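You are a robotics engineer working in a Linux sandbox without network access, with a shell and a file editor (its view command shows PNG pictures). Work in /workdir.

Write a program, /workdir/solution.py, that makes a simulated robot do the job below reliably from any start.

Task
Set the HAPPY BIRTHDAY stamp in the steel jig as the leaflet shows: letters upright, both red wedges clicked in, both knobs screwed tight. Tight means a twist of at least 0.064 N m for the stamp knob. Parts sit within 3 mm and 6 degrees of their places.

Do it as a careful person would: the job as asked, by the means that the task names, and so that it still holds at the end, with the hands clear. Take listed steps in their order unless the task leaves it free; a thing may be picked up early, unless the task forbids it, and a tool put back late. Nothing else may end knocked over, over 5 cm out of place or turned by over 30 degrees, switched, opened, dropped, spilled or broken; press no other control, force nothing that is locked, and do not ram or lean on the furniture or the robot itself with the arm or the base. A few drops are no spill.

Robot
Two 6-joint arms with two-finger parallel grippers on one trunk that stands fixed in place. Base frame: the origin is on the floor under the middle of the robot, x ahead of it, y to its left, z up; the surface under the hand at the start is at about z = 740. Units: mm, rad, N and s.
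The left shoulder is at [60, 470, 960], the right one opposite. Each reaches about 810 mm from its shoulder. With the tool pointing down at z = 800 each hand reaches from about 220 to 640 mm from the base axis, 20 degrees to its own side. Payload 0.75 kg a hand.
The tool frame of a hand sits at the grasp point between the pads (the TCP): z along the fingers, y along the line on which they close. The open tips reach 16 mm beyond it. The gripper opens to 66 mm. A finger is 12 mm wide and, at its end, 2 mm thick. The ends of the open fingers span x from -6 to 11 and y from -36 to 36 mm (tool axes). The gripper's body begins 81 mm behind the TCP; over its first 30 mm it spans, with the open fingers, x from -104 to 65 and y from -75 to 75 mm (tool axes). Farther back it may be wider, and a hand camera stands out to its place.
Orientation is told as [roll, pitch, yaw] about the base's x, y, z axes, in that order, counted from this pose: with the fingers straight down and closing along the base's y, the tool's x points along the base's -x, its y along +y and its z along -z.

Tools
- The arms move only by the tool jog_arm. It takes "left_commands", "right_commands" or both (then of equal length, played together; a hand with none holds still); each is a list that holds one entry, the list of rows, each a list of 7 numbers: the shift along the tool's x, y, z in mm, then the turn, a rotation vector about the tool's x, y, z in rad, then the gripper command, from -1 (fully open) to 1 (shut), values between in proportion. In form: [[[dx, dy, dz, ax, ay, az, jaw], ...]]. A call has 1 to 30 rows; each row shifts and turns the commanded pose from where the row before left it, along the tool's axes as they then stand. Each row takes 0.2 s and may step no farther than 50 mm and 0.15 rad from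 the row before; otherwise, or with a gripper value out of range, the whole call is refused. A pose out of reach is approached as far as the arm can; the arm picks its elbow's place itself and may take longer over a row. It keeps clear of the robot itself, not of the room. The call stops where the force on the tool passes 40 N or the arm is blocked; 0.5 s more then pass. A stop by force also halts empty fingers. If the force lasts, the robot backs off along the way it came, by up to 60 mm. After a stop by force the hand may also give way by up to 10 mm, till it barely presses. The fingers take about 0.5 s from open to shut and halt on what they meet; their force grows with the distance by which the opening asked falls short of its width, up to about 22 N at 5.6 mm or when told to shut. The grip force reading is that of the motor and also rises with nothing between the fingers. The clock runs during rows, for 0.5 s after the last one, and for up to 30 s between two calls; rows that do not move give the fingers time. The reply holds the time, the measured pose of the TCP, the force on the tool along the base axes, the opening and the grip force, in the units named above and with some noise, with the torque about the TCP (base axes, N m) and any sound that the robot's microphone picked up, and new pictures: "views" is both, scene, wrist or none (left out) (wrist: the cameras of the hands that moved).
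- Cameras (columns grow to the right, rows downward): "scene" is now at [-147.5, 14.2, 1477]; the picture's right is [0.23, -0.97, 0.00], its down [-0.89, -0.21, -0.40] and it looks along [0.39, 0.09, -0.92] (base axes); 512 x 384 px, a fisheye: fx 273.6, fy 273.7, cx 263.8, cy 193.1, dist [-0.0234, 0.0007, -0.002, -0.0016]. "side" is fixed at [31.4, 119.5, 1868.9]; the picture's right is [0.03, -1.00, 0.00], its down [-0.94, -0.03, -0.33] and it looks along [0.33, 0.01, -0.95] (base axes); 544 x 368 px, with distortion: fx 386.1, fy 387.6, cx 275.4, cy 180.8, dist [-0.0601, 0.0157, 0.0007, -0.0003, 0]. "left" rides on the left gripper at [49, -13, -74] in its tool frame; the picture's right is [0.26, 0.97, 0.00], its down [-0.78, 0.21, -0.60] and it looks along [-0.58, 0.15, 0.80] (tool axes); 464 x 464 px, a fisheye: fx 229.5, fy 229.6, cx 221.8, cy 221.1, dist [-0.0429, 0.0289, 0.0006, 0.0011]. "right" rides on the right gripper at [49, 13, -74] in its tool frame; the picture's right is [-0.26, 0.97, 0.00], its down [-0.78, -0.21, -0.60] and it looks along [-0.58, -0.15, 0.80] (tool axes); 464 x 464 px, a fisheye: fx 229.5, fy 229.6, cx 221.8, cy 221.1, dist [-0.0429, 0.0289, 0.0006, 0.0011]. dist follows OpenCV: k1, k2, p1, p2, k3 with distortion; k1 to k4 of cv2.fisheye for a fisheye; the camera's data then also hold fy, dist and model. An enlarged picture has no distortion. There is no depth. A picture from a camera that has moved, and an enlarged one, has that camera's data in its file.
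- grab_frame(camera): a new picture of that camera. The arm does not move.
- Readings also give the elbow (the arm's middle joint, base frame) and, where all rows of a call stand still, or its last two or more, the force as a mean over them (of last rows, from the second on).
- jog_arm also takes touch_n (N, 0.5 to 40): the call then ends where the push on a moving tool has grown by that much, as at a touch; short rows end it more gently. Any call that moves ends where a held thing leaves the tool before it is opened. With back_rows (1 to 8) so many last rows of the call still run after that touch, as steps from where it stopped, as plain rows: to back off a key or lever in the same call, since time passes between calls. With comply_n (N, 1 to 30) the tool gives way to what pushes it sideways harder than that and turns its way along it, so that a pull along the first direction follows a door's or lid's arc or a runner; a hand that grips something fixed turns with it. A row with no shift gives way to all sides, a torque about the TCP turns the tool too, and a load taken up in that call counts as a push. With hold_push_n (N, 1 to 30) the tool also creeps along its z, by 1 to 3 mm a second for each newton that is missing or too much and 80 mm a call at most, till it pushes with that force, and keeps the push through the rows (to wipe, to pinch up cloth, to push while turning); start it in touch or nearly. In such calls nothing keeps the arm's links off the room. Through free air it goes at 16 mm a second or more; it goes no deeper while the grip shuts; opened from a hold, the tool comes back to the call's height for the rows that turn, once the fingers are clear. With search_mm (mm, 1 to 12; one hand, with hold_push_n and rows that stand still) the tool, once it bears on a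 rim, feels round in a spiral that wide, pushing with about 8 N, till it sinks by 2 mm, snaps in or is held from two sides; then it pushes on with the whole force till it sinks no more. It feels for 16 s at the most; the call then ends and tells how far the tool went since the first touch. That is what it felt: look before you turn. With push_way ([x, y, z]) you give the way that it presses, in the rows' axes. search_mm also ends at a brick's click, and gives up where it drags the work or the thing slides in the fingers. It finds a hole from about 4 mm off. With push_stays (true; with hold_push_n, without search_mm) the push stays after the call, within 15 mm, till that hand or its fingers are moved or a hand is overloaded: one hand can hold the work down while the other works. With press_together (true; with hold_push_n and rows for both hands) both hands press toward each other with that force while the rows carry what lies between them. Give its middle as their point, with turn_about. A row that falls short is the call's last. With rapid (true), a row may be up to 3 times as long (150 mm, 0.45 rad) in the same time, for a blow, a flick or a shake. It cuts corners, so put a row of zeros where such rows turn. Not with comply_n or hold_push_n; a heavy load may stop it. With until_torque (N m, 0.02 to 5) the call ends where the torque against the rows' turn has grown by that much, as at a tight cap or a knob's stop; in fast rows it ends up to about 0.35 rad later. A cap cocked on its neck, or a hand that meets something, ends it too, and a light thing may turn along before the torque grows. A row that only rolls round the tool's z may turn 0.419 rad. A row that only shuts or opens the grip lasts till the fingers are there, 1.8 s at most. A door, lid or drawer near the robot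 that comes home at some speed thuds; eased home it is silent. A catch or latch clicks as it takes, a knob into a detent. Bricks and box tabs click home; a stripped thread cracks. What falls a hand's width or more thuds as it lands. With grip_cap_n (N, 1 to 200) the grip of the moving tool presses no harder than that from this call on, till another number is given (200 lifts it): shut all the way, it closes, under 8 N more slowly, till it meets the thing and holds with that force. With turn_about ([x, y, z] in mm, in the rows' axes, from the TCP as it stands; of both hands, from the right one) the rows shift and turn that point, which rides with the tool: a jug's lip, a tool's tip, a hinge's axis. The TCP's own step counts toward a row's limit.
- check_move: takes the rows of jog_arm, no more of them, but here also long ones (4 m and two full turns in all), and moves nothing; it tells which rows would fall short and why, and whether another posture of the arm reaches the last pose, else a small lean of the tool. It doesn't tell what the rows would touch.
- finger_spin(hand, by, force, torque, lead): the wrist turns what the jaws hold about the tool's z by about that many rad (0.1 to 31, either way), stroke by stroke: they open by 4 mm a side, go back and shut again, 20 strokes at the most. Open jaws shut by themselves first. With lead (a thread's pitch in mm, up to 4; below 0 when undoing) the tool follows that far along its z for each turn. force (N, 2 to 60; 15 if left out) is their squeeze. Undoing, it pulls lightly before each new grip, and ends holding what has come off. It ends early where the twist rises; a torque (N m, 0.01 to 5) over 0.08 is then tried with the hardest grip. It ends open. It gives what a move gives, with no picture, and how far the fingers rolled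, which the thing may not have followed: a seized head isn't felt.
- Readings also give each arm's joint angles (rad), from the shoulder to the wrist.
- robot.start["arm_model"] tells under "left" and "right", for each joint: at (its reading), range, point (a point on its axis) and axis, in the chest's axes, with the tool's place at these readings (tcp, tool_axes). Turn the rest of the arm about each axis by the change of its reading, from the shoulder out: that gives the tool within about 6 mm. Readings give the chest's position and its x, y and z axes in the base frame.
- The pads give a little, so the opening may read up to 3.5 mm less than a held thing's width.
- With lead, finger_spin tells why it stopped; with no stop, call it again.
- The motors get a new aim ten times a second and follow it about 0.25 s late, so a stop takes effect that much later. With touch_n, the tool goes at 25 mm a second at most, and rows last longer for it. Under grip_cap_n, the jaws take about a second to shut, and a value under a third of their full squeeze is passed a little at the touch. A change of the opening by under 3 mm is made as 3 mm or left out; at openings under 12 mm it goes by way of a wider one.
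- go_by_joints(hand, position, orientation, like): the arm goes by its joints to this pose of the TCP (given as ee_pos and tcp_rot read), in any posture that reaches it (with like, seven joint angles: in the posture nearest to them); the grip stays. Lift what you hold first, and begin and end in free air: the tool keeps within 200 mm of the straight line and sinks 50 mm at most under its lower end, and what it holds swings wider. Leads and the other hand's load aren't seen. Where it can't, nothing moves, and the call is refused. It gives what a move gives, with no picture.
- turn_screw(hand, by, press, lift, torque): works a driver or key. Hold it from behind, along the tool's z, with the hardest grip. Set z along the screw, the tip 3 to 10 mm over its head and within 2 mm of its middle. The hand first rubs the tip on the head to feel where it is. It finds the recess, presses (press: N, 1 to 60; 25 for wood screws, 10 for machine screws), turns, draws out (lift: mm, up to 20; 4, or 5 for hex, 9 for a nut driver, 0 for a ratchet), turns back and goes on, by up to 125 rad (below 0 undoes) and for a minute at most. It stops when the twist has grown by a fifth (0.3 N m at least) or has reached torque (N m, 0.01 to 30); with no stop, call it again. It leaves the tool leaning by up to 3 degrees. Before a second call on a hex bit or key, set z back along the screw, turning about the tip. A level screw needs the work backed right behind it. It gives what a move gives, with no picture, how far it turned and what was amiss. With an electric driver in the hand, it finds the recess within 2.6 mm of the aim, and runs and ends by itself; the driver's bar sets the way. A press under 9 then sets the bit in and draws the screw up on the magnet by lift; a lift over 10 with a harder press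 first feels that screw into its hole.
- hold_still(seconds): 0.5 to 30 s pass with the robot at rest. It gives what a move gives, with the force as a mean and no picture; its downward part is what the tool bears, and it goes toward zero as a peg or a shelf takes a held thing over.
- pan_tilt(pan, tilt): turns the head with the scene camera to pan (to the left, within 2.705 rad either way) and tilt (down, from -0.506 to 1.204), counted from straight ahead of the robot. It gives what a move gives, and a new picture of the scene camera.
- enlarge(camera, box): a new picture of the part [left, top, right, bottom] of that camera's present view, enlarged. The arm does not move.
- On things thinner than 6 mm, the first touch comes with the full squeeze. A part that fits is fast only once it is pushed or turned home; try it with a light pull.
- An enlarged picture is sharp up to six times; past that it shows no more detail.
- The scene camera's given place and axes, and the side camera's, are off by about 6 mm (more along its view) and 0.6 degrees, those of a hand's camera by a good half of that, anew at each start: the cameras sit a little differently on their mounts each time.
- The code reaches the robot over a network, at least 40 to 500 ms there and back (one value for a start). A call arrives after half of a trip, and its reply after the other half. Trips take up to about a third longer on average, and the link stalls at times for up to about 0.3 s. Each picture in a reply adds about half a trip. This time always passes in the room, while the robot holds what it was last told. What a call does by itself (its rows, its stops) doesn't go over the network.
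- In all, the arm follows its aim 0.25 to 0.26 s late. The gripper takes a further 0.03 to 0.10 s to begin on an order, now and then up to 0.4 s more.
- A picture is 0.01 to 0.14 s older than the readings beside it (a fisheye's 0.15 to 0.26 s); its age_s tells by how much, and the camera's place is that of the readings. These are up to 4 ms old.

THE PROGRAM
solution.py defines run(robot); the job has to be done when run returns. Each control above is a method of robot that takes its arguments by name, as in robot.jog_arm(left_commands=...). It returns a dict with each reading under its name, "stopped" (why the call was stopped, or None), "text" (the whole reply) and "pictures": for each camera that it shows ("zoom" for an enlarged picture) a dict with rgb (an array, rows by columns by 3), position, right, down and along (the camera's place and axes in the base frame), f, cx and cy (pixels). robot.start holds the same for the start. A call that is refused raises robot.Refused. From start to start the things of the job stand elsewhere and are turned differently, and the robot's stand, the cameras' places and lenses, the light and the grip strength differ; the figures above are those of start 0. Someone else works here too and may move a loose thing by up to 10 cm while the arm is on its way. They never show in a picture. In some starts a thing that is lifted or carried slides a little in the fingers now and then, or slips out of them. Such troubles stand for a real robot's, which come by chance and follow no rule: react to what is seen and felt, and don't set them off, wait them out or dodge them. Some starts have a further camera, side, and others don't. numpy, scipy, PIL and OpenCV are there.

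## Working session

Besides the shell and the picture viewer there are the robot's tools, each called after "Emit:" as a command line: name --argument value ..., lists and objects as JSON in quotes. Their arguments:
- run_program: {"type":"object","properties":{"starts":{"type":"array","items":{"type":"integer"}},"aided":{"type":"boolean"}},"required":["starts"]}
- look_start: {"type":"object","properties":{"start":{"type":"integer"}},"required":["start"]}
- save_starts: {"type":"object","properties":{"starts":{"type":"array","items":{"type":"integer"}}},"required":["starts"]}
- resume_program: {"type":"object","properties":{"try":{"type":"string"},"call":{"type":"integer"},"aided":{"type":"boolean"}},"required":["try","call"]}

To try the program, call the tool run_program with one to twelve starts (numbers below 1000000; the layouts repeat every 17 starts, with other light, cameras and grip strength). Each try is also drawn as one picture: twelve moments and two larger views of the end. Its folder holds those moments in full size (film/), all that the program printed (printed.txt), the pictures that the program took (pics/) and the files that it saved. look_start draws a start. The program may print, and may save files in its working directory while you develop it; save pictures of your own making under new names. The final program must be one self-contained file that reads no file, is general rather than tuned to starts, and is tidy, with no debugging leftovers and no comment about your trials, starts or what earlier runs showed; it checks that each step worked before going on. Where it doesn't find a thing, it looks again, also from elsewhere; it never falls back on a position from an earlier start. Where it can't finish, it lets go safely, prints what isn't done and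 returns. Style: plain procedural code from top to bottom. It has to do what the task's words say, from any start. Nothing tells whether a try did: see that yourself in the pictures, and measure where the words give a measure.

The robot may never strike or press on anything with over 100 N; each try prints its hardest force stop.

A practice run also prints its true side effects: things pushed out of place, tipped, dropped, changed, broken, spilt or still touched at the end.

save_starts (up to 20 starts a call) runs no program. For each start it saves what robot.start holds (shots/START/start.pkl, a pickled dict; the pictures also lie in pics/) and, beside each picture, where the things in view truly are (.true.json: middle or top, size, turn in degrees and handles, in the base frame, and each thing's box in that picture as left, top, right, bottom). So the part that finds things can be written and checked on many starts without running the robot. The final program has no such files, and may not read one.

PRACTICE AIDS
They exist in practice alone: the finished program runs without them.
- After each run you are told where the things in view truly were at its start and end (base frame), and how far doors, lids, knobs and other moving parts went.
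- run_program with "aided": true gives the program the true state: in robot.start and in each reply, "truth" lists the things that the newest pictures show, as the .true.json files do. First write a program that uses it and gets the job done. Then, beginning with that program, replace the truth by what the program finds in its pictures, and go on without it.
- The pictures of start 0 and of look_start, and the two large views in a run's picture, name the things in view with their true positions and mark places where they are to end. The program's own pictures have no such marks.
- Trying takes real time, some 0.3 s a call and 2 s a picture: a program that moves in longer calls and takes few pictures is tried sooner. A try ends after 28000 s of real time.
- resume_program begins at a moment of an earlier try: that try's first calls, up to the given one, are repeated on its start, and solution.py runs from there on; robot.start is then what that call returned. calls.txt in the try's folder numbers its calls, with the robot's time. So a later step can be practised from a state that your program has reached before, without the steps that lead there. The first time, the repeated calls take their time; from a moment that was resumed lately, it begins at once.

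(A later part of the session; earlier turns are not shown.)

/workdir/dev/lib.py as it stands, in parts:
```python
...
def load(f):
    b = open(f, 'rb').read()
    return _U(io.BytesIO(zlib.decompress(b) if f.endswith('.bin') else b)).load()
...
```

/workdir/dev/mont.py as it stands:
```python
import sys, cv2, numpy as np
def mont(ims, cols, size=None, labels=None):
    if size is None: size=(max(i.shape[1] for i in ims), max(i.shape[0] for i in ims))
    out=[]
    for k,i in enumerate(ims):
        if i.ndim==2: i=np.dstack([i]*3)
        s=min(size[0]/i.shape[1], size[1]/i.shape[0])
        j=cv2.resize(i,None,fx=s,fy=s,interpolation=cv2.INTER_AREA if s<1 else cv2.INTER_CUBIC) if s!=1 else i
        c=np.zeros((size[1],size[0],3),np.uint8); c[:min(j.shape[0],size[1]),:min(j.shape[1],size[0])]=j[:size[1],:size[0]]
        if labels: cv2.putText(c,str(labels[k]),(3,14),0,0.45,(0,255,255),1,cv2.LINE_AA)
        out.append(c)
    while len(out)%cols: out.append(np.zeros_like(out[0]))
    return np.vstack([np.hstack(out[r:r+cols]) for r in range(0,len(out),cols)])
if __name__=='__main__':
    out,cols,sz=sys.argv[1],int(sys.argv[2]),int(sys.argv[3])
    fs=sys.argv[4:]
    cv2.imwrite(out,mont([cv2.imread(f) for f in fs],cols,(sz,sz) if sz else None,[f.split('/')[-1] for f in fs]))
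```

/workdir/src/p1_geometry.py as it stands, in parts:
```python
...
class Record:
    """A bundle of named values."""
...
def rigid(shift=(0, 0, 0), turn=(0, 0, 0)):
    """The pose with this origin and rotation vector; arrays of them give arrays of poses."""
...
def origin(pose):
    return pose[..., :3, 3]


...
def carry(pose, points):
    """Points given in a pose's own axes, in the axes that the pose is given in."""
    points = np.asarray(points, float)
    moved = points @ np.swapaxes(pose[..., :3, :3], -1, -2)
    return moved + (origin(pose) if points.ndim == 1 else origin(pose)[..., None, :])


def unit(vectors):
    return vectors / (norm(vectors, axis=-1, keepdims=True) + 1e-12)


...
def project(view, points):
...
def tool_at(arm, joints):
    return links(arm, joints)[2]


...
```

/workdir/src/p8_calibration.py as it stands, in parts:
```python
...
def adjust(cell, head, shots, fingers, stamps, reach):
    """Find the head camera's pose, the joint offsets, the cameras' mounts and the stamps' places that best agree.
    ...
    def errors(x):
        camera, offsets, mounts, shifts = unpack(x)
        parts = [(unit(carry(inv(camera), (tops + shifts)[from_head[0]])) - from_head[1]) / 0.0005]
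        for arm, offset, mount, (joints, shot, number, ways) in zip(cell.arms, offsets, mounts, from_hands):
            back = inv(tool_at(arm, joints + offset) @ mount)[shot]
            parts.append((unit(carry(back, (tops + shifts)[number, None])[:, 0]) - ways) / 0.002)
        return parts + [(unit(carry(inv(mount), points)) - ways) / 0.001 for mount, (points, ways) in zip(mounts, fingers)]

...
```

```bash
cd /workdir; for s in 103 104; do echo == $s; grep -v '^ *File\|^    [a-z~]\|Traceback' runs/023_start$s/printed.txt | cut -c1-360 | head -70; done
```

```text
== 103
[0 0s] STEP 1 calibrate
[10 10s] survey {'leaflet': 1, 'jig': 1, 'frame': 1, 'wedge': 2, 'knob': 2} **AABDEHHIKLPPRTYY []
[11 10s] fingers left 13
[37 90s] fingers right 13
[64 159s] adjust 4 43 (array([-0.2 , -0.74,  0.27,  1.38, -1.32, -2.46]), array([ 2.69, -3.76, -2.61]), array([ 0.17, -1.26,  1.03])) (array([ 0.06, -0.24, -0.09, -0.08, -1.92,  3.39]), array([-0.6 , -2.68,  0.6 ]), array([-0.3 , -0.15,  0.16]))
[66 172s] STEP 2 fetch_hemmed_in
[73 172s] survey {'leaflet': 1, 'jig': 1, 'frame': 1, 'wedge': 2, 'knob': 2} **AABDEHHIKLPPRTYY []
[73 172s] STEP 3 set_frame
[73 172s] PLAN frame None [ 719. -395.] ('right', 'tilt 20', np.float64(21.0), 4.5, True, array([460., -33.]), 5.1)
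[75 190s]   fit r frame share 0.80 [-0.91  0.43  2.49] [ 0.09 -0.06  0.15] z 2.6 w 66.0
[82 204s]     settle 4 [-0.42  0.21  0.73] [ 0.28  0.19 -0.3 ]
[85 208s]   fit r frameH share 0.81 [-0.37  0.06 -0.5 ] [0.35 0.57 0.18] z 45.0 w 20.9
[88 220s]   fit r frameH share 0.85 [-0.18 -0.15 -0.13] [-0.08 -0.21  0.09] z 51.2 w 20.9
[93 230s]     glide 1 miss [-0.29 -1.17 -1.15] [-0.04 -0.09  0.02] [-11.3, -9.9, 5.1]
[93 230s]   LOWER True 2 before [ -0.28   0.12 -12.7 ] after [-0.29 -1.17 -0.15]
[98 238s]   fit r frame share 0.85 [ 0.73  0.9  -0.16] [-0.6  -0.51  0.  ] z 8.0 w 66.0
[98 238s] STEP 4 set_stamp 21.0 0
[98 238s] PLAN stamp * [ 345. -358.] ('right', 'tilt 15', np.float64(20.0), 4.5, True, array([482., -84.]), 4.3)
[98 238s] PLAN stamp * [565.  21.] ('right', 'tilt 35', np.float64(20.0), 4.5, True, array([482., -84.]), 6.1)
[100 242s]   fit r stampf share 0.78 [-0.25 -0.14  0.16] [-0.6  -0.52  0.89] z 0.2 w 66.0
[107 255s]   fit r stampfH share 0.74 [ 0.54  0.11 -0.19] [ 0.03 -0.16 -0.19] z 36.9 w 19.0
[107 255s]   fit r stampfH share 0.75 [-0.54 -0.05  0.25] [-0.09 -1.03 -0.49] z 36.8 w 19.0
[110 265s]   fit r stampfH share 0.79 [ 0.18 -0.35  0.01] [ 0.41 -0.19  0.28] z 50.5 w 19.0
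[110 265s]   fit r stampfH share 0.79 [ 0.02  0.01 -0.05] [ 0.04 -0.02  0.03] z 50.6 w 19.0
[110 265s]   fit r frame share 0.98 [-0.28 -0.49 -0.62] [-0.07 -0.31  0.03] z 7.5 w 19.0
[113 269s]   fit r stampfH share 0.82 [ 0.07  0.14 -0.07] [-0.15  0.33 -0.  ] z 35.3 w 19.0
[113 269s]   fit r frame share 0.96 [-0.18 -0.48 -0.61] [-0.   -0.46  0.1 ] z 7.5 w 19.0
[115 276s]     glide 3 miss [-0.13  0.71 -1.22] [-0.06  0.06  0.04] [-11.2, -8.9, 1.1]
[116 277s]     glide 1 miss [-0.42 -0.65 -1.02] [-0.33  0.06 -0.02] [-4.9, -1.5, 4.4]
[117 280s]     glide 1 miss [-0.43  2.81 -0.23] [-0.34 -0.15 -0.  ] [-12.9, -12.4, 3.1]
[122 287s]   fit r frame share 0.94 [-0.19 -0.61 -0.78] [-0.17 -0.33  0.15] z 7.3 w 66.0
[122 287s]   fit r stampf share 0.65 [4.15 0.32 1.08] [ 0.55 -0.11 -0.46] z 8.7 w 66.0
[122 287s]   IN FRAME [4.19 0.49 1.08] [ 0.55 -0.11 -0.46]
[122 287s] TROUBLE the stamp does not sit in its place 
[130 294s] survey {'leaflet': 0, 'jig': 0, 'frame': 0, 'wedge': 2, 'knob': 2} *AABDEHHIKLPPRTYY []
[132 309s] survey {'leaflet': 0, 'jig': 0, 'frame': 0, 'wedge': 0, 'knob': 0}  []
solution.py:569: RuntimeWarning: invalid value encountered in cast
  pixels = np.rint(16 * (project(view, carry(pose, solid)) - corner)).astype(np.int32)
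[134 315s] survey {'leaflet': 0, 'jig': 0, 'frame': 0, 'wedge': 0, 'knob': 0}  []
[136 319s] survey {'leaflet': 0, 'jig': 0, 'frame': 0, 'wedge': 0, 'knob': 0}  []
[138 323s] survey {'leaflet': 0, 'jig': 0, 'frame': 0, 'wedge': 0, 'knob': 0}  []
[141 334s] survey {'leaflet': 0, 'jig': 0, 'frame': 0, 'wedge': 0, 'knob': 0}  []
[143 338s] survey {'leaflet': 0, 'jig': 0, 'frame': 0, 'wedge': 0, 'knob': 0}  []
[146 346s] survey {'leaflet': 0, 'jig': 0, 'frame': 0, 'wedge': 0, 'knob': 0} ??_?_?_?_?_ [('stamp', None, array([ 281., -449.,  752.])), ('stamp', None, array([ 830., -174.,  758.])), ('stamp', None, array([ 333., -329.,  758.])), ('stamp', None, array([ 331., -450.,  750.])), ('stamp', None, array([ 777., -197.,  752.])), ('stamp', None, array([ 374., -317
[150 359s]   POSE stamp share 0.05 [ 281.22 -450.74  750.8 ] was [ 281.01 -449.42  751.99] axes z [ 0.5   0.14 -0.86] cpu 28
    _run(_Spy(robot))
                    ~~~~~~~^^^^^^^^^^^^^^^^^^^^^
                                    ~~~~~~~^^^^^^^^^^^^^^^^^^^^
              ~~~~~^^^^^^^^^^^^^^^
    _keep(f'e{DEV.calls:04d}.pkl', (_state(cell), views, thing, r))
                                ~~~~~~~~~~^^^
_pickle.PicklingError: Can't pickle <class '<run_path>.Trouble'>: import of module '<run_path>' failed
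[150 359s] end; real 189 s
    DEV.step += 1; open('ck%04d_%02d.bin' % (DEV.calls, DEV.step), 'wb').write(_dump(DEV.cell))
                                                                               ~~~~~^^^^^^^^^^
                      ~~~~~~~~~~^^^^^^^^^^^^^^^^^^^^^^^^^^^^^^^^^^^^^
_pickle.PicklingError: Can't pickle <class '<run_path>.Trouble'>: import of module '<run_path>' failed
== 104
[0 0s] STEP 1 calibrate
[10 10s] survey {'leaflet': 1, 'jig': 1, 'frame': 1, 'wedge': 2, 'knob': 2} **AABDEHHIKLPPRTYY []
[11 10s] fingers left 13
[37 82s] fingers right 13
[64 150s] adjust 4 28 (array([-0.2 ,  0.53, -0.26,  0.56,  2.1 , -1.86]), array([ 0.28,  2.42, -0.27]), array([-0.92,  1.38, -0.51])) (array([ 0.03,  0.11, -0.29,  0.13,  2.11, -0.61]), array([-0.95,  3.69,  3.69]), array([-0.56,  0.16,  0.15]))
[65 159s] STEP 2 fetch_hemmed_in
[72 159s] survey {'leaflet': 1, 'jig': 1, 'frame': 1, 'wedge': 2, 'knob': 2} **AABDEHHIKLPPRTYY []
[72 159s] STEP 3 set_frame
[72 159s] PLAN frame None [279. -64.] ('right', 'tilt 0', np.float64(21.0), 4.5, True, array([445., -31.]), 3.6)
[74 173s]   fit r frame share 0.83 [ 0.72 -1.27  0.51] [0.26 0.14 0.16] z 0.8 w 66.0
[81 184s]   fit r frameH share 0.89 [-0.14 -0.24 -0.75] [ 0.07 -0.11 -0.01] z 48.4 w 20.7
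[83 191s]   fit r frameH share 0.83 [-0.11 -0.01  0.07] [ 0.15 -0.26  0.01] z 53.2 w 20.7
[89 199s] TROUBLE the right hand does not get where it is sent 
[91 203s]     glide 1 miss [0.71 2.17 4.69] [ 0.4  -0.12  0.16] [-1.2, -0.4, -9.0]
[91 203s]   ASIDE frame
[92 203s]   fit r frameH share 0.82 [0.22 0.18 0.24] [ 0.07 -0.29 -0.02] z 49.1 w 20.7
[108 226s] survey {'leaflet': 0, 'jig': 0, 'frame': 1, 'wedge': 2, 'knob': 2} **AABDEHHIKLPPRTYY []
[108 226s] PLAN frame None [316. -81.] ('right', 'tilt 0', np.float64(21.0), 4.5, True, array([445., -31.]), 3.6)
[110 239s]   fit r frame share 0.82 [ 0.36 -1.33 -0.24] [0.18 0.09 0.28] z 0.1 w 65.8
[121 256s]   fit r frameH share 0.92 [ 0.94  0.   -0.48] [0.09 0.15 0.53] z 49.1 w 20.7
[123 262s]   fit r frameH share 0.81 [0.01 0.06 0.11] [-0.   -0.21 -0.12] z 52.7 w 20.7
[128 270s]     glide 1 miss [-0.11  0.49 -4.62] [-0.21  0.32  0.08] [-3.9, -5.2, 6.5]
[128 270s]   LOWER False 2 before [ -0.19  -0.39 -12.29] after [-0.11  0.49 -3.62]
[129 272s]     glide 1 miss [1.19 2.41 4.22] [0.08 0.09 0.36] [3.5, 3.5, -8.6]
[130 272s]   fit r frameH share 0.81 [ 0.06 -0.01  0.42] [ 0.23 -1.56 -0.09] z 29.0 w 20.7
[136 280s] TROUBLE the right hand does not get where it is sent 
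[138 283s]     glide 1 miss [1.81 2.41 5.54] [ 0.28 -0.41 -0.37] [-0.6, -0.2, -9.3]
[138 283s]   ASIDE frame
[139 283s]   fit r frameH share 0.82 [ 0.16 -0.05 -0.  ] [-0.08 -0.   -0.05] z 48.2 w 20.7
[155 307s] survey {'leaflet': 0, 'jig': 0, 'frame': 1, 'wedge': 2, 'knob': 2} **AABDEHHIKLPPRTYY []
[155 307s] PLAN frame None [ 316. -159.] ('right', 'tilt 0', np.float64(21.0), 4.5, True, array([445., -31.]), 3.8)
[157 319s]   fit r frame share 0.82 [ 0.73 -1.2   0.37] [0.15 0.17 0.2 ] z 0.6 w 65.8
[165 331s]     settle 5 [-1.34 -0.16  0.12] [-0.05  0.12  0.11]
[168 335s]   fit r frameH share 0.89 [ 0.14 -0.23  0.04] [ 0.24 -0.28  0.08] z 50.0 w 20.7
[170 342s]   fit r frameH share 0.82 [-0.11  0.18  0.06] [-0.06 -0.1  -0.03] z 50.2 w 20.7
[174 348s]     glide 1 miss [-0.18 -0.36 -1.6 ] [-0.   -0.05  0.12] [-1.3, -1.5, 2.8]
[174 348s]   LOWER True 2 before [  0.57   0.44 -11.56] after [-0.18 -0.36 -0.6 ]
[179 356s]   fit r frame share 0.83 [0.43 0.17 0.65] [-0.17  0.08 -0.15] z 9.0 w 65.8
    _run(_Spy(robot))
                    ~~~~~~~^^^^^^^^^^^^^^^^^^^^^
                                                                ~~~~~^^^^^^
                      ~~~~~~~~~~^^^^^^^^^^^^^^^^^^^^^^^^^^^^^^^^^^^^^
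_pickle.PicklingError: Can't pickle <class '<run_path>.Trouble'>: import of module '<run_path>' failed
[179 356s] end; real 172 s
    DEV.step += 1; open('ck%04d_%02d.bin' % (DEV.calls, DEV.step), 'wb').write(_dump(DEV.cell))
                                                                               ~~~~~^^^^^^^^^^
                      ~~~~~~~~~~^^^^^^^^^^^^^^^^^^^^^^^^^^^^^^^^^^^^^
_pickle.PicklingError: Can't pickle <class '<run_path>.Trouble'>: import of module '<run_path>' failed
```

```bash
cd /workdir; ls runs/023_start102 | head -40; python3 dev/mont.py m.png 3 600 runs/023_start102/v0075_*.jpg runs/023_start102/v0084_*.jpg runs/023_start102/v0091_*3_*.jpg runs/023_start102/v0466_*.jpg runs/023_start103/v0122_*stampf.jpg runs/023_start103/v0146_*.jpg; cat dev/t_cal.py; cat dev/lib.py
```

```text
cal.pkl
calls.txt
ck0000_01.bin
ck0066_02.bin
ck0073_03.bin
ck0466_04.bin
ck0466_05.bin
f0075_003.pkl
f0082_004.pkl
f0084_005.pkl
f0091_006.pkl
f0091_007.pkl
f0101_008.pkl
f0101_009.pkl
f0112_010.pkl
f0112_011.pkl
f0131_013.pkl
f0138_014.pkl
f0140_015.pkl
f0140_016.pkl
f0152_017.pkl
f0152_018.pkl
f0160_019.pkl
f0160_020.pkl
f0170_021.pkl
f0188_023.pkl
f0196_024.pkl
f0198_025.pkl
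f0198_026.pkl
f0206_027.pkl
f0206_028.pkl
f0215_029.pkl
f0215_030.pkl
f0226_031.pkl
f0244_033.pkl
f0251_034.pkl
f0253_035.pkl
f0262_036.pkl
f0262_037.pkl
f0281_039.pkl
exec(open('dev/lib.py').read())
src=open('src/p8_calibration.py').read().replace("    return min((norm(part","    global DBG; DBG=(errors(x),from_hands,x)\n    return min((norm(part")
exec(src)
for run in sys.argv[1:]:
    st,head,shots,fingers,stamps,truth=pickle.load(open(f'runs/{run}/cal.pkl','rb')); cell=Record(**st)
    for reach in (50,12,4):
        t0=time.time(); n=adjust(cell,head,shots,fingers,stamps,reach); E,H,x=DBG
        c=np.array([origin(t.pose)[:2] for t in stamps])
        e=np.array([c[norm(c-t['centre'][:2],axis=1).argmin()]-t['centre'][:2] for t in truth if 'frame' not in t['name']])
        print(run,reach,'%.1fs'%(time.time()-t0),n,[(len(p),np.median(norm(p,axis=1)).round(2),(norm(p,axis=1)>3).sum()) for p in E],np.median(e,0),e.std(0))
    print(x[:30].reshape(5,6))
    for k in (0,1): print(np.bincount(H[k][1]),np.array([np.median(norm(E[1+k][H[k][1]==i],axis=1)) if (H[k][1]==i).any() else 0 for i in range(len(shots[k]))]))
ims=[]
for v,j in shots[0][:4]+shots[1][:4]:
    im=v.rgb[...,::-1].copy()
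    for t in stamps: cv2.circle(im,tuple(project(v,carry(t.pose,36*Z)).round().astype(int)),3,(0,255,255),1)
    ims.append(im)
cv2.imwrite('pics/a.png',mont(ims,4))
import sys, glob, pickle, time
sys.path.insert(0, '/workdir/dev')
for _f in sorted(glob.glob('/workdir/src/p*.py')): exec(compile(open(_f).read(), _f, 'exec'))
from mont import mont
np.set_printoptions(suppress=True, linewidth=200, precision=2)
def overlay(view, items, screens=(), gamma=0.7, scale=1.0):
    im = cv2.resize((255*(view.rgb[..., ::-1]/255.)**gamma).astype(np.uint8), None, fx=scale, fy=scale, interpolation=cv2.INTER_CUBIC)
    for shape, pose, col in items:
        for u in project(view, carry(pose, shape.points[edges_in_view(view, shape, pose, list(screens))])):
            cv2.circle(im, tuple(np.round(((u + .5)*scale - .5)*16).astype(int)), 13, col, -1, cv2.LINE_AA, 4)
    return im
def survey_log(s):
    return pickle.load(open(glob.glob(f'/workdir/runs/00[89]_start{s}/log.pkl')[0], 'rb'))
import io, zlib
def say(*a): print(*a)
_KINDS = dict(L=LETTER_STAMP, F=FLOWER_STAMP, FRAME=FRAME, WEDGE=WEDGE, KNOB=KNOB, JIG=JIG, LEAFLET=LEAFLET, Record=Record)
class _U(pickle.Unpickler):
    def persistent_load(s, k): return _KINDS[k]
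    def find_class(s, m, n): return Record if n == 'SimpleNamespace' else super().find_class(m, n)
def load(f):
    b = open(f, 'rb').read()
    return _U(io.BytesIO(zlib.decompress(b) if f.endswith('.bin') else b)).load()
def cell_at(f): return Record(**load(f)[2])[ WARN:0@0.010] global loadsave.cpp:275 findDecoder imread_('runs/023_start102/v0091_*3_*.jpg'): can't open/read file: check file path/integrity
Traceback (most recent call last):
  File "/workdir/dev/mont.py", line 17, in <module>
    cv2.imwrite(out,mont([cv2.imread(f) for f in fs],cols,(sz,sz) if sz else None,[f.split('/')[-1] for f in fs]))
                    ~~~~^^^^^^^^^^^^^^^^^^^^^^^^^^^^^^^^^^^^^^^^^^^^^^^^^^^^^^^^^^^^^^^^^^^^^^^^^^^^^^^^^^^^^^^^^
  File "/workdir/dev/mont.py", line 6, in mont
    if i.ndim==2: i=np.dstack([i]*3)
       ^^^^^^
AttributeError: 'NoneType' object has no attribute 'ndim'
```

View /workdir/m.png

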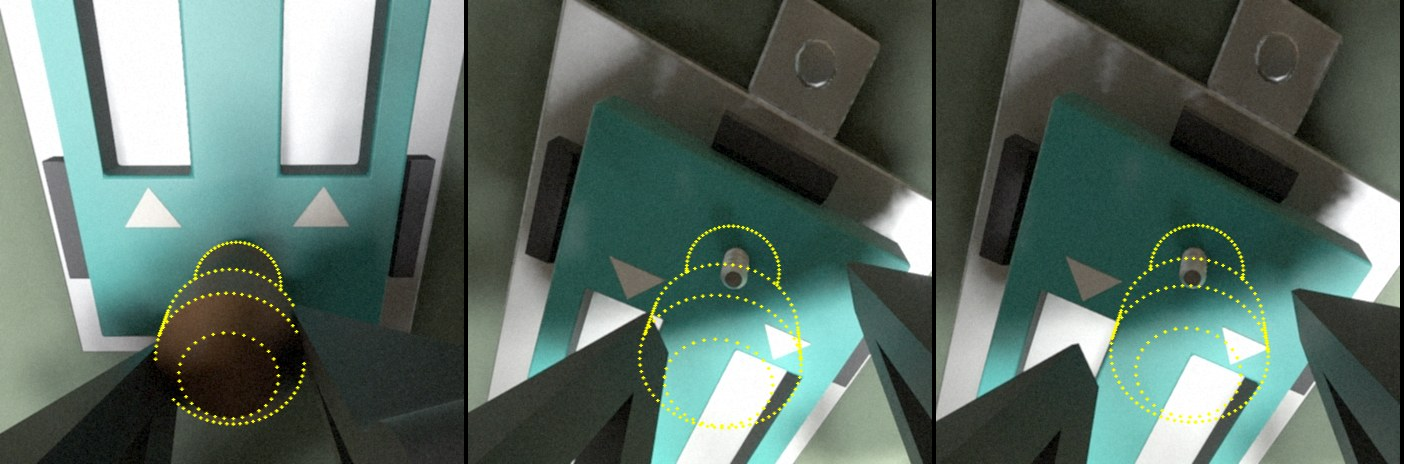

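```bash
cd /workdir; python3 dev/mont.py m.png 3 560 runs/023_start102/v0075_*.jpg runs/023_start102/v0084_*.jpg runs/023_start102/v0091_006*.jpg runs/023_start102/v0466_*.jpg runs/023_start103/v0122_*stampf.jpg runs/023_start103/v0146_*.jpg
```

```text
(no output)
```

View /workdir/m.png

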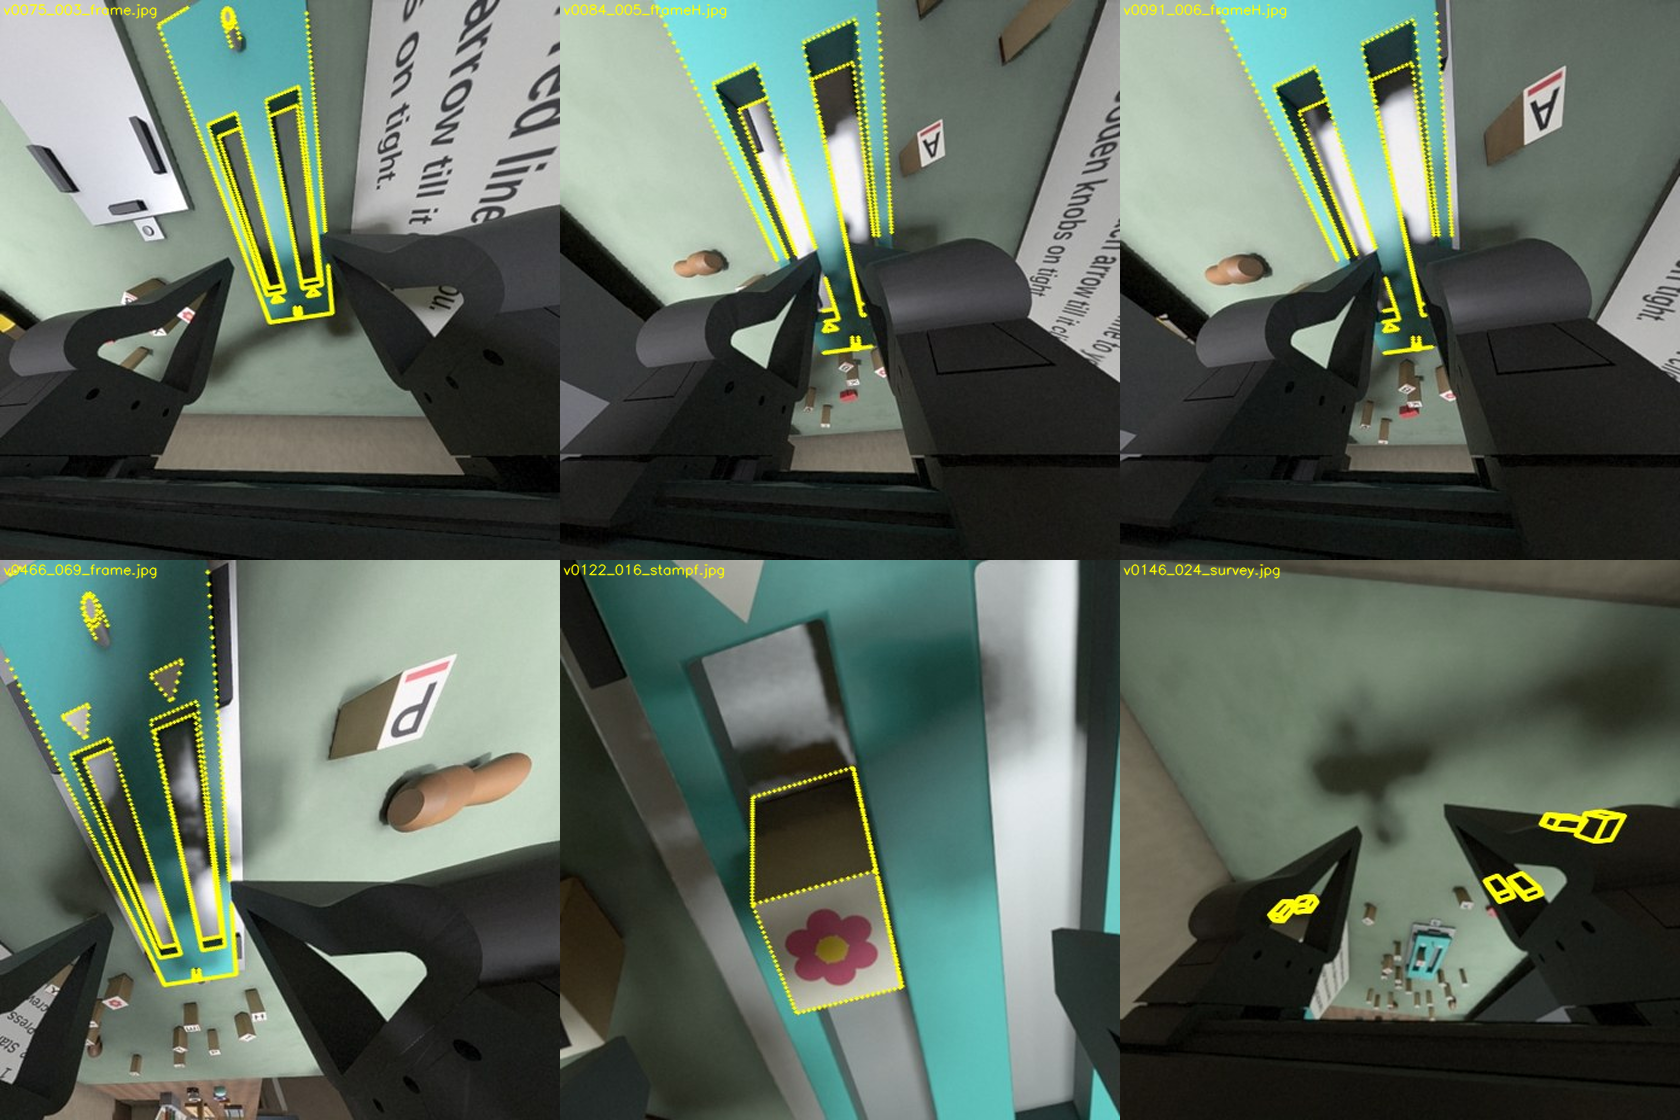

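```bash
cd /workdir; cat > dev/t_cal.py <<'E'
exec(open('dev/lib.py').read())
src=open('src/p8_calibration.py').read().replace("    return min((norm(part","    global DBG; DBG=(errors(x),from_hands,x)\n    return min((norm(part")
exec(src)
for run in sys.argv[1:]:
    st,head,shots,fingers,stamps,truth=load(f'runs/{run}/cal.pkl'); cell=Record(**st)
    for reach in (50,12,4):
        t0=time.time(); n=adjust(cell,head,shots,fingers,stamps,reach); E,H,x=DBG
        print(run,reach,'%.1fs'%(time.time()-t0),n,[(len(p),float(np.median(norm(p,axis=1)).round(2)),int((norm(p,axis=1)>3).sum())) for p in E])
    print(x[:30].reshape(5,6))
    for k in (0,1): print(np.bincount(H[k][1],minlength=12),np.array([np.median(norm(E[1+k][H[k][1]==i],axis=1)) if (H[k][1]==i).any() else 0 for i in range(len(shots[k]))]))
ims=[]
for v,j in shots[1]:
    im=v.rgb[...,::-1].copy()
    for t in stamps: cv2.circle(im,tuple(project(v,carry(t.pose,36*Z)).round().astype(int)),3,(0,255,255),1)
    ims.append(im)
cv2.imwrite('pics/a.png',mont(ims,4))
E
python3 dev/t_cal.py 023_start101 023_start103 023_start104 023_start102; ls runs/*/cal.pkl
```

```text
023_start101 50 1.7s 31 [(18, 0.32, 0), (69, 0.63, 0), (32, 0.62, 1), (13, 0.64, 0), (13, 0.57, 0)]
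023_start101 12 0.8s 32 [(18, 0.33, 0), (73, 0.57, 0), (33, 0.54, 1), (13, 0.62, 0), (13, 0.58, 0)]
023_start101 4 0.7s 36 [(18, 0.29, 0), (72, 0.56, 0), (37, 0.72, 1), (13, 0.63, 0), (13, 0.6, 0)]
[[-0.12  0.41 -0.22 -0.39 -0.29 -0.85]
 [ 0.16 -0.16  0.15 -0.03  0.23 -0.15]
 [-0.98  2.09  0.36 -0.63  0.77 -0.74]
 [ 0.17 -0.18  0.    0.02  0.07  0.12]
 [-0.55 -0.64 -0.85 -0.73  0.75  0.59]]
[ 4  3  7  3  4 10  7  9 10  5  7  3] [0.83 0.81 0.56 0.46 0.65 0.49 0.79 0.39 0.42 1.29 0.79 0.45]
[2 3 3 5 3 4 3 4 2 1 4 3] [1.3  2.12 0.34 0.53 0.59 0.56 0.81 0.75 1.3  0.44 0.93 0.58]
023_start103 50 1.8s 42 [(18, 0.56, 0), (60, 1.88, 17), (43, 0.77, 1), (13, 0.85, 0), (13, 0.56, 0)]
023_start103 12 0.9s 44 [(18, 0.62, 0), (61, 1.61, 17), (60, 0.87, 2), (13, 0.88, 0), (13, 0.53, 0)]
023_start103 4 0.8s 43 [(18, 0.59, 0), (57, 1.71, 14), (62, 0.8, 1), (13, 0.83, 0), (13, 0.52, 0)]
[[-1.13  0.22  1.68  0.12 -0.14 -0.36]
 [-0.23 -0.86  0.32  0.48 -0.46 -0.86]
 [ 1.34 -1.88 -0.65  0.38 -2.75  2.25]
 [ 0.07 -0.28 -0.11 -0.03 -0.67  1.18]
 [-0.3  -1.34  0.15 -0.66 -0.32  0.35]]
[3 5 5 7 5 4 5 5 5 0 6 7] [0.57 3.71 1.74 0.89 5.77 3.77 1.72 1.02 1.47 0.   2.1  1.39]
[5 3 4 4 6 6 8 3 4 5 9 5] [0.84 0.8  2.08 0.82 1.05 1.03 0.58 1.12 0.32 0.42 0.61 0.72]
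023_start104 50 1.7s 25 [(18, 0.63, 0), (52, 3.24, 27), (36, 0.69, 0), (13, 1.11, 0), (13, 0.41, 0)]
023_start104 12 0.8s 25 [(18, 0.61, 0), (58, 3.73, 33), (41, 0.72, 0), (13, 1.07, 0), (13, 0.44, 0)]
023_start104 4 0.7s 28 [(18, 0.67, 0), (50, 2.77, 22), (41, 0.75, 0), (13, 1.1, 0), (13, 0.45, 0)]
[[ 0.51  0.79 -0.97 -0.08  0.58  0.04]
 [-0.23  0.62 -0.3   0.2   0.73 -0.65]
 [ 0.14  1.21 -0.07 -2.    3.01 -1.12]
 [ 0.03  0.13 -0.34  0.04  0.74 -0.21]
 [-0.47  1.85  0.92 -1.21  0.35  0.33]]
[3 2 5 3 6 5 3 4 5 6 3 5] [2.97 7.75 1.45 2.92 3.41 2.63 3.57 4.69 3.84 2.49 4.26 0.96]
[4 1 3 3 3 2 4 6 4 3 5 3] [0.66 1.53 0.72 0.46 0.58 2.84 0.68 1.25 0.2  1.21 0.75 2.53]
023_start102 50 1.8s 26 [(18, 0.63, 0), (51, 0.47, 0), (49, 2.78, 23), (13, 0.32, 0), (13, 1.45, 1)]
023_start102 12 0.9s 29 [(18, 0.53, 0), (53, 0.48, 0), (46, 2.35, 17), (13, 0.31, 0), (13, 1.56, 1)]
023_start102 4 0.7s 27 [(18, 0.5, 0), (52, 0.49, 0), (39, 1.72, 12), (13, 0.31, 0), (13, 1.61, 1)]
[[-0.69 -0.2  -1.08 -0.71  0.98  0.69]
 [-0.96  0.26 -0.49  0.24 -0.24  0.41]
 [-1.88 -0.03 -0.96 -0.38  0.42 -0.51]
 [-1.1   0.25  0.28  0.5  -0.01  0.3 ]
 [-0.4   2.58  0.02 -0.46  3.45 -0.94]]
[4 4 5 3 6 4 2 4 7 6 3 4] [0.84 0.77 0.49 0.28 0.39 0.25 1.56 0.74 0.42 0.59 0.39 0.26]
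[1 3 4 7 1 6 5 3 1 1 2 5] [6.02 3.56 2.77 1.23 6.67 0.99 1.4  3.05 3.02 0.77 2.   1.33]
runs/007_start0/cal.pkl
runs/007_start13/cal.pkl
runs/007_start3/cal.pkl
runs/011_start0/cal.pkl
runs/012_start0/cal.pkl
runs/013_start0/cal.pkl
runs/023_start101/cal.pkl
runs/023_start102/cal.pkl
runs/023_start103/cal.pkl
runs/023_start104/cal.pkl
```

View /workdir/pics/a.png

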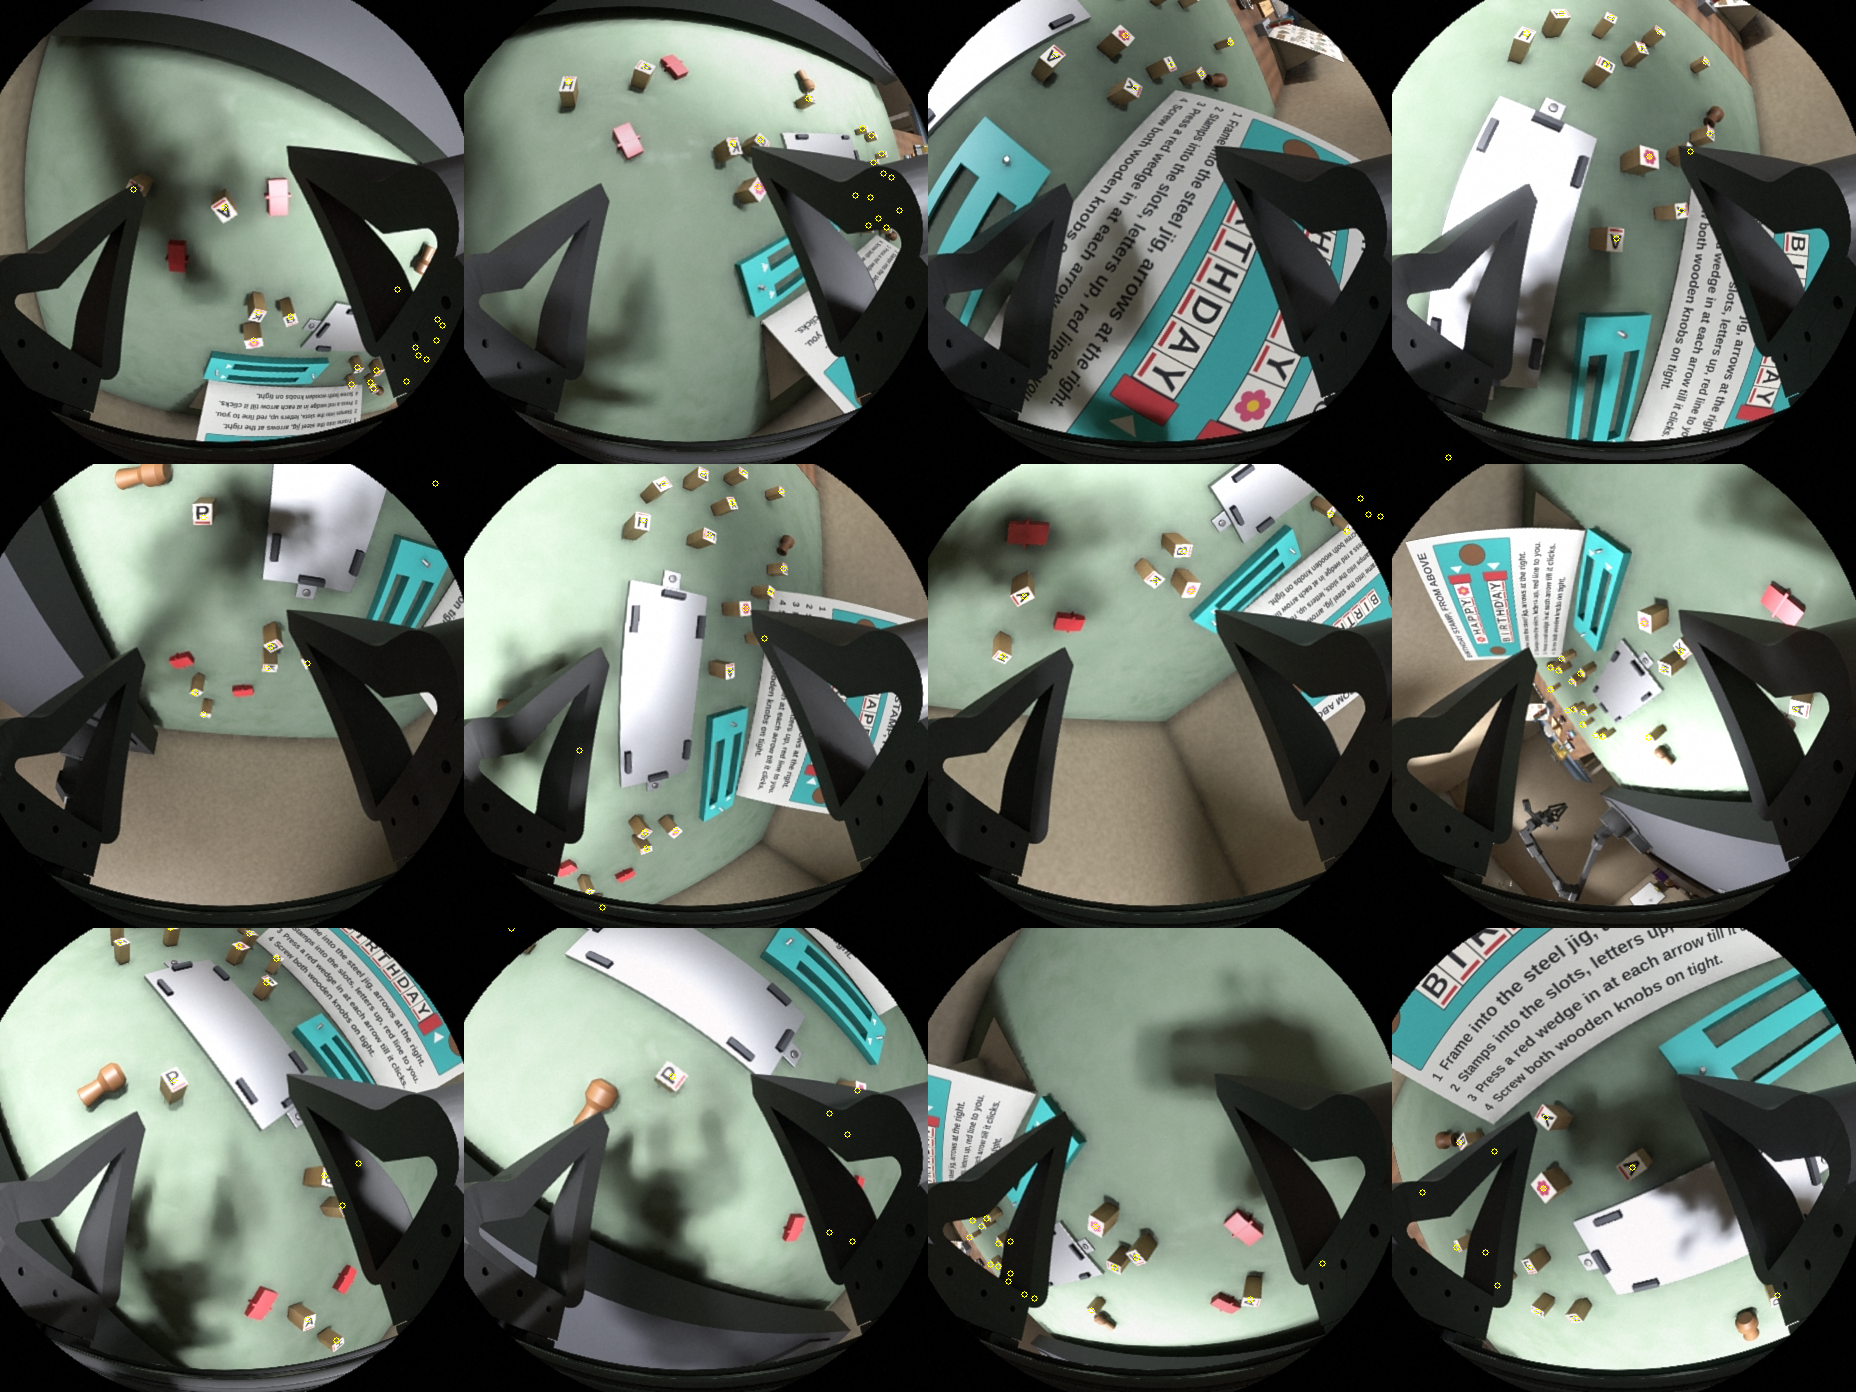

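```bash
cd /workdir; cat > dev/t_cal2.py <<'E'
exec(open('dev/lib.py').read())
src=open('src/p8_calibration.py').read().replace("    return min((norm(part","    global DBG; DBG=(errors(x),from_hands,x)\n    return min((norm(part")
exec(src)
data={}
for run in ['023_start101','023_start102','023_start103','023_start104']:
    st,head,shots,fingers,stamps,truth=load(f'runs/{run}/cal.pkl'); cell=Record(**st)
    for reach in (50,12,12): adjust(cell,head,shots,fingers,stamps,reach)
    E,H,x=DBG
    tops=np.array([carry(s.pose,36*Z) for s in stamps])
    data[run]=(H,tops,[s.sign for s in stamps],fingers,[dict(vars(a),lens=None) for a in cell.arms])
pickle.dump(data,open('/tmp/caldata.pkl','wb'))
E
python3 dev/t_cal2.py
cat > dev/t_cal3.py <<'E'
exec(open('dev/lib.py').read())
data=pickle.load(open('/tmp/caldata.pkl','rb'))
def grav(arm,q):
    # gravity torque proxy of hand mass on each joint
    p=np.array([-15,0,-120.])
    a=carry(tool_at(arm,q),p)[:,2]; b=carry(tool_at(arm,q[:,None]+1e-4*np.eye(6)),p)[...,2]
    return -(b-a[:,None])/1e-4
for run,(H,tops,signs,fingers,arms) in data.items():
  for k in (0,1):
    arm=Record(**arms[k]); q,shot,num,ways=H[k]; fp,fw=fingers[k]
    G=grav(arm,q); D=np.sign(np.diff(np.vstack([q[:1]*0,q]),axis=0))
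    feats={'none':None,'gsign':np.tanh(G/5),'glin':G/100,'dir':D,'scale':q-q.mean(0),'sin':np.sin(q),'cos':np.cos(q),'lens':'L','base':'B'}
    out=[]
    for name,F in feats.items():
        def err(x):
            qq=q+x[:6]*0.04
            w=ways; T=tops
            if isinstance(F,np.ndarray): qq=qq+F*x[12:18]*0.03
            elif F=='L':
                th=np.arctan2(norm(w[:,:2],axis=1),w[:,2]); th2=th*(1+0.03*x[12]+0.02*x[13]*th**2); d=unit(w[:,:2])*th2[:,None]+0.02*x[14:16]; t=norm(d,axis=1,keepdims=True); w=np.c_[unit(d)*np.sin(t),np.cos(t)]
            elif F=='B': T=carry(rigid(x[12:15]*8,x[15:18]*0.01),T-(450,0,740))+(450,0,740)
            m=arm.nominal_mount@rigid(x[6:9]*3,x[9:12]*0.008)
            back=inv(tool_at(arm,qq)@m)[shot]
            return (unit(carry(back,T[num,None])[:,0])-w)/0.002,(unit(carry(inv(m),fp))-fw)/0.001
        r=least_squares(lambda x:np.r_[np.vstack(err(x)).ravel(),x],np.zeros(18),loss='soft_l1',f_scale=2)
        e=norm(err(r.x)[0],axis=1); out.append('%s %.2f'%(name,np.sqrt(np.mean(np.minimum(e,10)**2))))
        if name!='none' and np.sqrt(np.mean(np.minimum(e,10)**2))<0.65*float(out[0].split()[1]): out.append(str(r.x[12:]))
    print(run,arm.name,' | '.join(out))
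E
python3 dev/t_cal3.py
```

```text
023_start101 left none 0.75 | gsign 0.74 | glin 0.72 | dir 0.72 | scale 0.73 | sin 0.71 | cos 0.72 | lens 0.48 | [-0.04  0.04  0.25  0.02  0.    0.  ] | base 0.74
023_start101 right none 1.16 | gsign 1.05 | glin 0.96 | dir 1.09 | scale 0.97 | sin 0.94 | cos 1.01 | lens 0.90 | base 0.92
023_start102 left none 0.77 | gsign 0.71 | glin 0.72 | dir 0.73 | scale 0.74 | sin 0.72 | cos 0.70 | lens 0.71 | base 0.74
023_start102 right none 3.73 | gsign 3.09 | glin 2.77 | dir 3.10 | scale 2.50 | sin 2.53 | cos 3.06 | lens 1.84 | [-0.46  0.14  0.7  -0.18  0.    0.  ] | base 3.47
023_start103 left none 3.25 | gsign 2.76 | glin 3.01 | dir 2.93 | scale 3.08 | sin 3.08 | cos 3.14 | lens 2.56 | base 3.17
023_start103 right none 1.31 | gsign 1.24 | glin 1.23 | dir 1.21 | scale 1.20 | sin 1.18 | cos 1.16 | lens 1.12 | base 0.98
023_start104 left none 4.32 | gsign 3.93 | glin 3.72 | dir 3.79 | scale 3.57 | sin 3.50 | cos 3.93 | lens 2.11 | [-0.75  0.54  0.64  0.02  0.    0.  ] | base 4.04
023_start104 right none 1.14 | gsign 0.99 | glin 0.97 | dir 1.11 | scale 1.04 | sin 1.00 | cos 0.93 | lens 0.84 | base 1.08
```

```bash
cd /workdir; cat > /tmp/a.py <<'E'
exec(open('dev/lib.py').read())
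np.set_printoptions(precision=4)
for run in ['023_start101','023_start102','023_start103','023_start104']:
    st,head,shots,fingers,stamps,truth=load(f'runs/{run}/cal.pkl')
    for k in (0,1):
        v=shots[k][0][0]; print(run,k,v.rgb.shape,v.focal,v.centre,v.fisheye,origin(st['arms'][k].nominal_mount))
E
python3 /tmp/a.py; ls runs/023_start102/pics | head; cat runs/023_start102/pics/*right.json | head -30; cat start0/pics/000_right.json
```

```text
023_start101 0 (464, 464, 3) [229.5 229.6] [221.8 221.1] [-0.0429  0.0289  0.0006  0.0011] [ 49.1993 -12.4711 -73.2123]
023_start101 1 (464, 464, 3) [229.5 229.6] [221.8 221.1] [-0.0429  0.0289  0.0006  0.0011] [ 48.529   12.6771 -73.5226]
023_start102 0 (464, 464, 3) [229.5 229.6] [221.8 221.1] [-0.0429  0.0289  0.0006  0.0011] [ 48.0089 -13.5519 -73.5277]
023_start102 1 (464, 464, 3) [229.5 229.6] [221.8 221.1] [-0.0429  0.0289  0.0006  0.0011] [ 48.4885  13.1285 -73.5289]
023_start103 0 (464, 464, 3) [229.5 229.6] [221.8 221.1] [-0.0429  0.0289  0.0006  0.0011] [ 48.1147 -12.4657 -73.4933]
023_start103 1 (464, 464, 3) [229.5 229.6] [221.8 221.1] [-0.0429  0.0289  0.0006  0.0011] [ 48.637   12.9333 -73.6846]
023_start104 0 (464, 464, 3) [229.5 229.6] [221.8 221.1] [-0.0429  0.0289  0.0006  0.0011] [ 47.9133 -12.5677 -73.2957]
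023_start104 1 (464, 464, 3) [229.5 229.6] [221.8 221.1] [-0.0429  0.0289  0.0006  0.0011] [ 48.814   12.8869 -73.3521]
000_left.json
000_left.png
000_right.json
000_right.png
000_scene.json
000_scene.png
000_side.json
000_side.png
001_scene.json
001_scene.png
{"position": [326.6, -244.8, 1153.0], "right": [0.2556, 0.9668, -0.0077], "down": [0.7791, -0.2012, 0.5937], "along": [0.5724, -0.1577, -0.8047], "f": 229.5, "cx": 221.8, "cy": 221.1, "fy": 229.6, "dist": [-0.0429, 0.0289, 0.0006, 0.0011], "model": "fisheye", "age_s": 0.234}{"position": [241.8, -389.5, 975.9], "right": [-0.3406, 0.9396, -0.0357], "down": [0.8672, 0.3287, 0.3741], "along": [0.3632, 0.0965, -0.9267], "f": 229.5, "cx": 221.8, "cy": 221.1, "fy": 229.6, "dist": [-0.0429, 0.0289, 0.0006, 0.0011], "model": "fisheye", "age_s": 0.249}{"position": [472.0, -441.5, 986.2], "right": [0.2281, 0.9161, 0.3297], "down": [0.9724, -0.2319, -0.0283], "along": [0.0507, 0.3271, -0.9437], "f": 229.5, "cx": 221.8, "cy": 221.1, "fy": 229.6, "dist": [-0.0429, 0.0289, 0.0006, 0.0011], "model": "fisheye", "age_s": 0.246}{"position": [571.4, -114.9, 952.9], "right": [0.5255, 0.5418, 0.656], "down": [0.6169, -0.7736, 0.1447], "along": [0.586, 0.3287, -0.7407], "f": 229.5, "cx": 221.8, "cy": 221.1, "fy": 229.6, "dist": [-0.0429, 0.0289, 0.0006, 0.0011], "model": "fisheye", "age_s": 0.23}{"position": [423.4, -18.3, 938.2], "right": [0.8033, 0.2495, 0.5408], "down": [0.3178, -0.9475, -0.0351], "along": [0.5036, 0.2001, -0.8404], "f": 229.5, "cx": 221.8, "cy": 221.1, "fy": 229.6, "dist": [-0.0429, 0.0289, 0.0006, 0.0011], "model": "fisheye", "age_s": 0.236}{"position": [368.6, -22.2, 971.1], "right": [0.9978, -0.0016, -0.067], "down": [0.0559, -0.5315, 0.8453], "along": [-0.0369, -0.847, -0.5302], "f": 229.5, "cx": 221.8, "cy": 221.1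, "fy": 229.6, "dist": [-0.0429, 0.0289, 0.0006, 0.0011], "model": "fisheye", "age_s": 0.25}{"position": [302.3, 44.7, 980.5], "right": [0.7936, 0.1214, 0.5962], "down": [-0.0277, -0.9717, 0.2347], "along": [0.6079, -0.2028, -0.7677], "f": 229.5, "cx": 221.8, "cy": 221.1, "fy": 229.6, "dist": [-0.0429, 0.0289, 0.0006, 0.0011], "model": "fisheye", "age_s": 0.255}{"position": [248.3, -242.5, 965.7], "right": [0.5963, 0.7077, 0.379], "down": [0.1289, -0.5504, 0.8249], "along": [0.7924, -0.443, -0.4195], "f": 229.5, "cx": 221.8, "cy": 221.1, "fy": 229.6, "dist": [-0.0429, 0.0289, 0.0006, 0.0011], "model": "fisheye", "age_s": 0.239}{"position": [407.7, -463.4, 956.9], "right": [-0.5832, -0.3003, -0.7548], "down": [-0.8044, 0.3433, 0.485], "along": [0.1134, 0.8899, -0.4417], "f": 229.5, "cx": 221.8, "cy": 221.1, "fy": 229.6, "dist": [-0.0429, 0.0289, 0.0006, 0.0011], "model": "fisheye", "age_s": 0.244}{"position": [274.0, -131.9, 959.3], "right": [0.7794, -0.5474, 0.3047], "down": [-0.5249, -0.8361, -0.1596], "along": [0.3421, -0.0356, -0.939], "f": 229.5, "cx": 221.8, "cy": 221.1, "fy": 229.6, "dist": [-0.0429, 0.0289, 0.0006, 0.0011], "model": "fisheye", "age_s": 0.244}{"position": [311.2, -59.5, 959.1], "right": [0.5691, -0.7962, 0.2054], "down": [-0.8209, -0.5357, 0.1977], "along": [-0.0474, -0.2812, -0.9585], "f": 229.5, "cx": 221.8, "cy": 221.1, "fy": 229.6, "dist": [-0.0429, 0.0289, 0.0006, 0.0011], "model": "fisheye", "age_s": 0.23}{"position": [508.3, -467.1, 943.4], "right": [-0.589, -0.7096, -0.3867], "down": [-0.808, 0.5257, 0.2661], "along": [0.0145, 0.4691, -0.883], "f": 229.5, "cx": 221.8, "cy": 221.1, "fy": 229.6, "dist": [-0.0429, 0.0289, 0.0006, 0.0011], "model": "fisheye", "age_s": 0.257}{"position": [551.8, -48.9, 957.7], "right": [-0.4427, -0.849, -0.2885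], "down": [-0.8956, 0.4338, 0.0979], "along": [0.042, 0.3017, -0.9525], "f": 229.5, "cx": 221.8, "cy": 221.1, "fy": 229.6, "dist": [-0.0429, 0.0289, 0.0006, 0.0011], "model": "fisheye", "age_s": 0.25}{"position": [319.2, -288.3, 1124.4], "right": [0.2533, 0.9674, -0.0066], "down": [0.7808, -0.2003, 0.5919], "along": [0.5712, -0.1551, -0.8061], "f": 229.5, "cx": 221.8, "cy": 221.1, "fy": 229.6, "dist": [-0.0429, 0.0289, 0.0006, 0.0011], "model": "fisheye", "age_s": 0.183}
```

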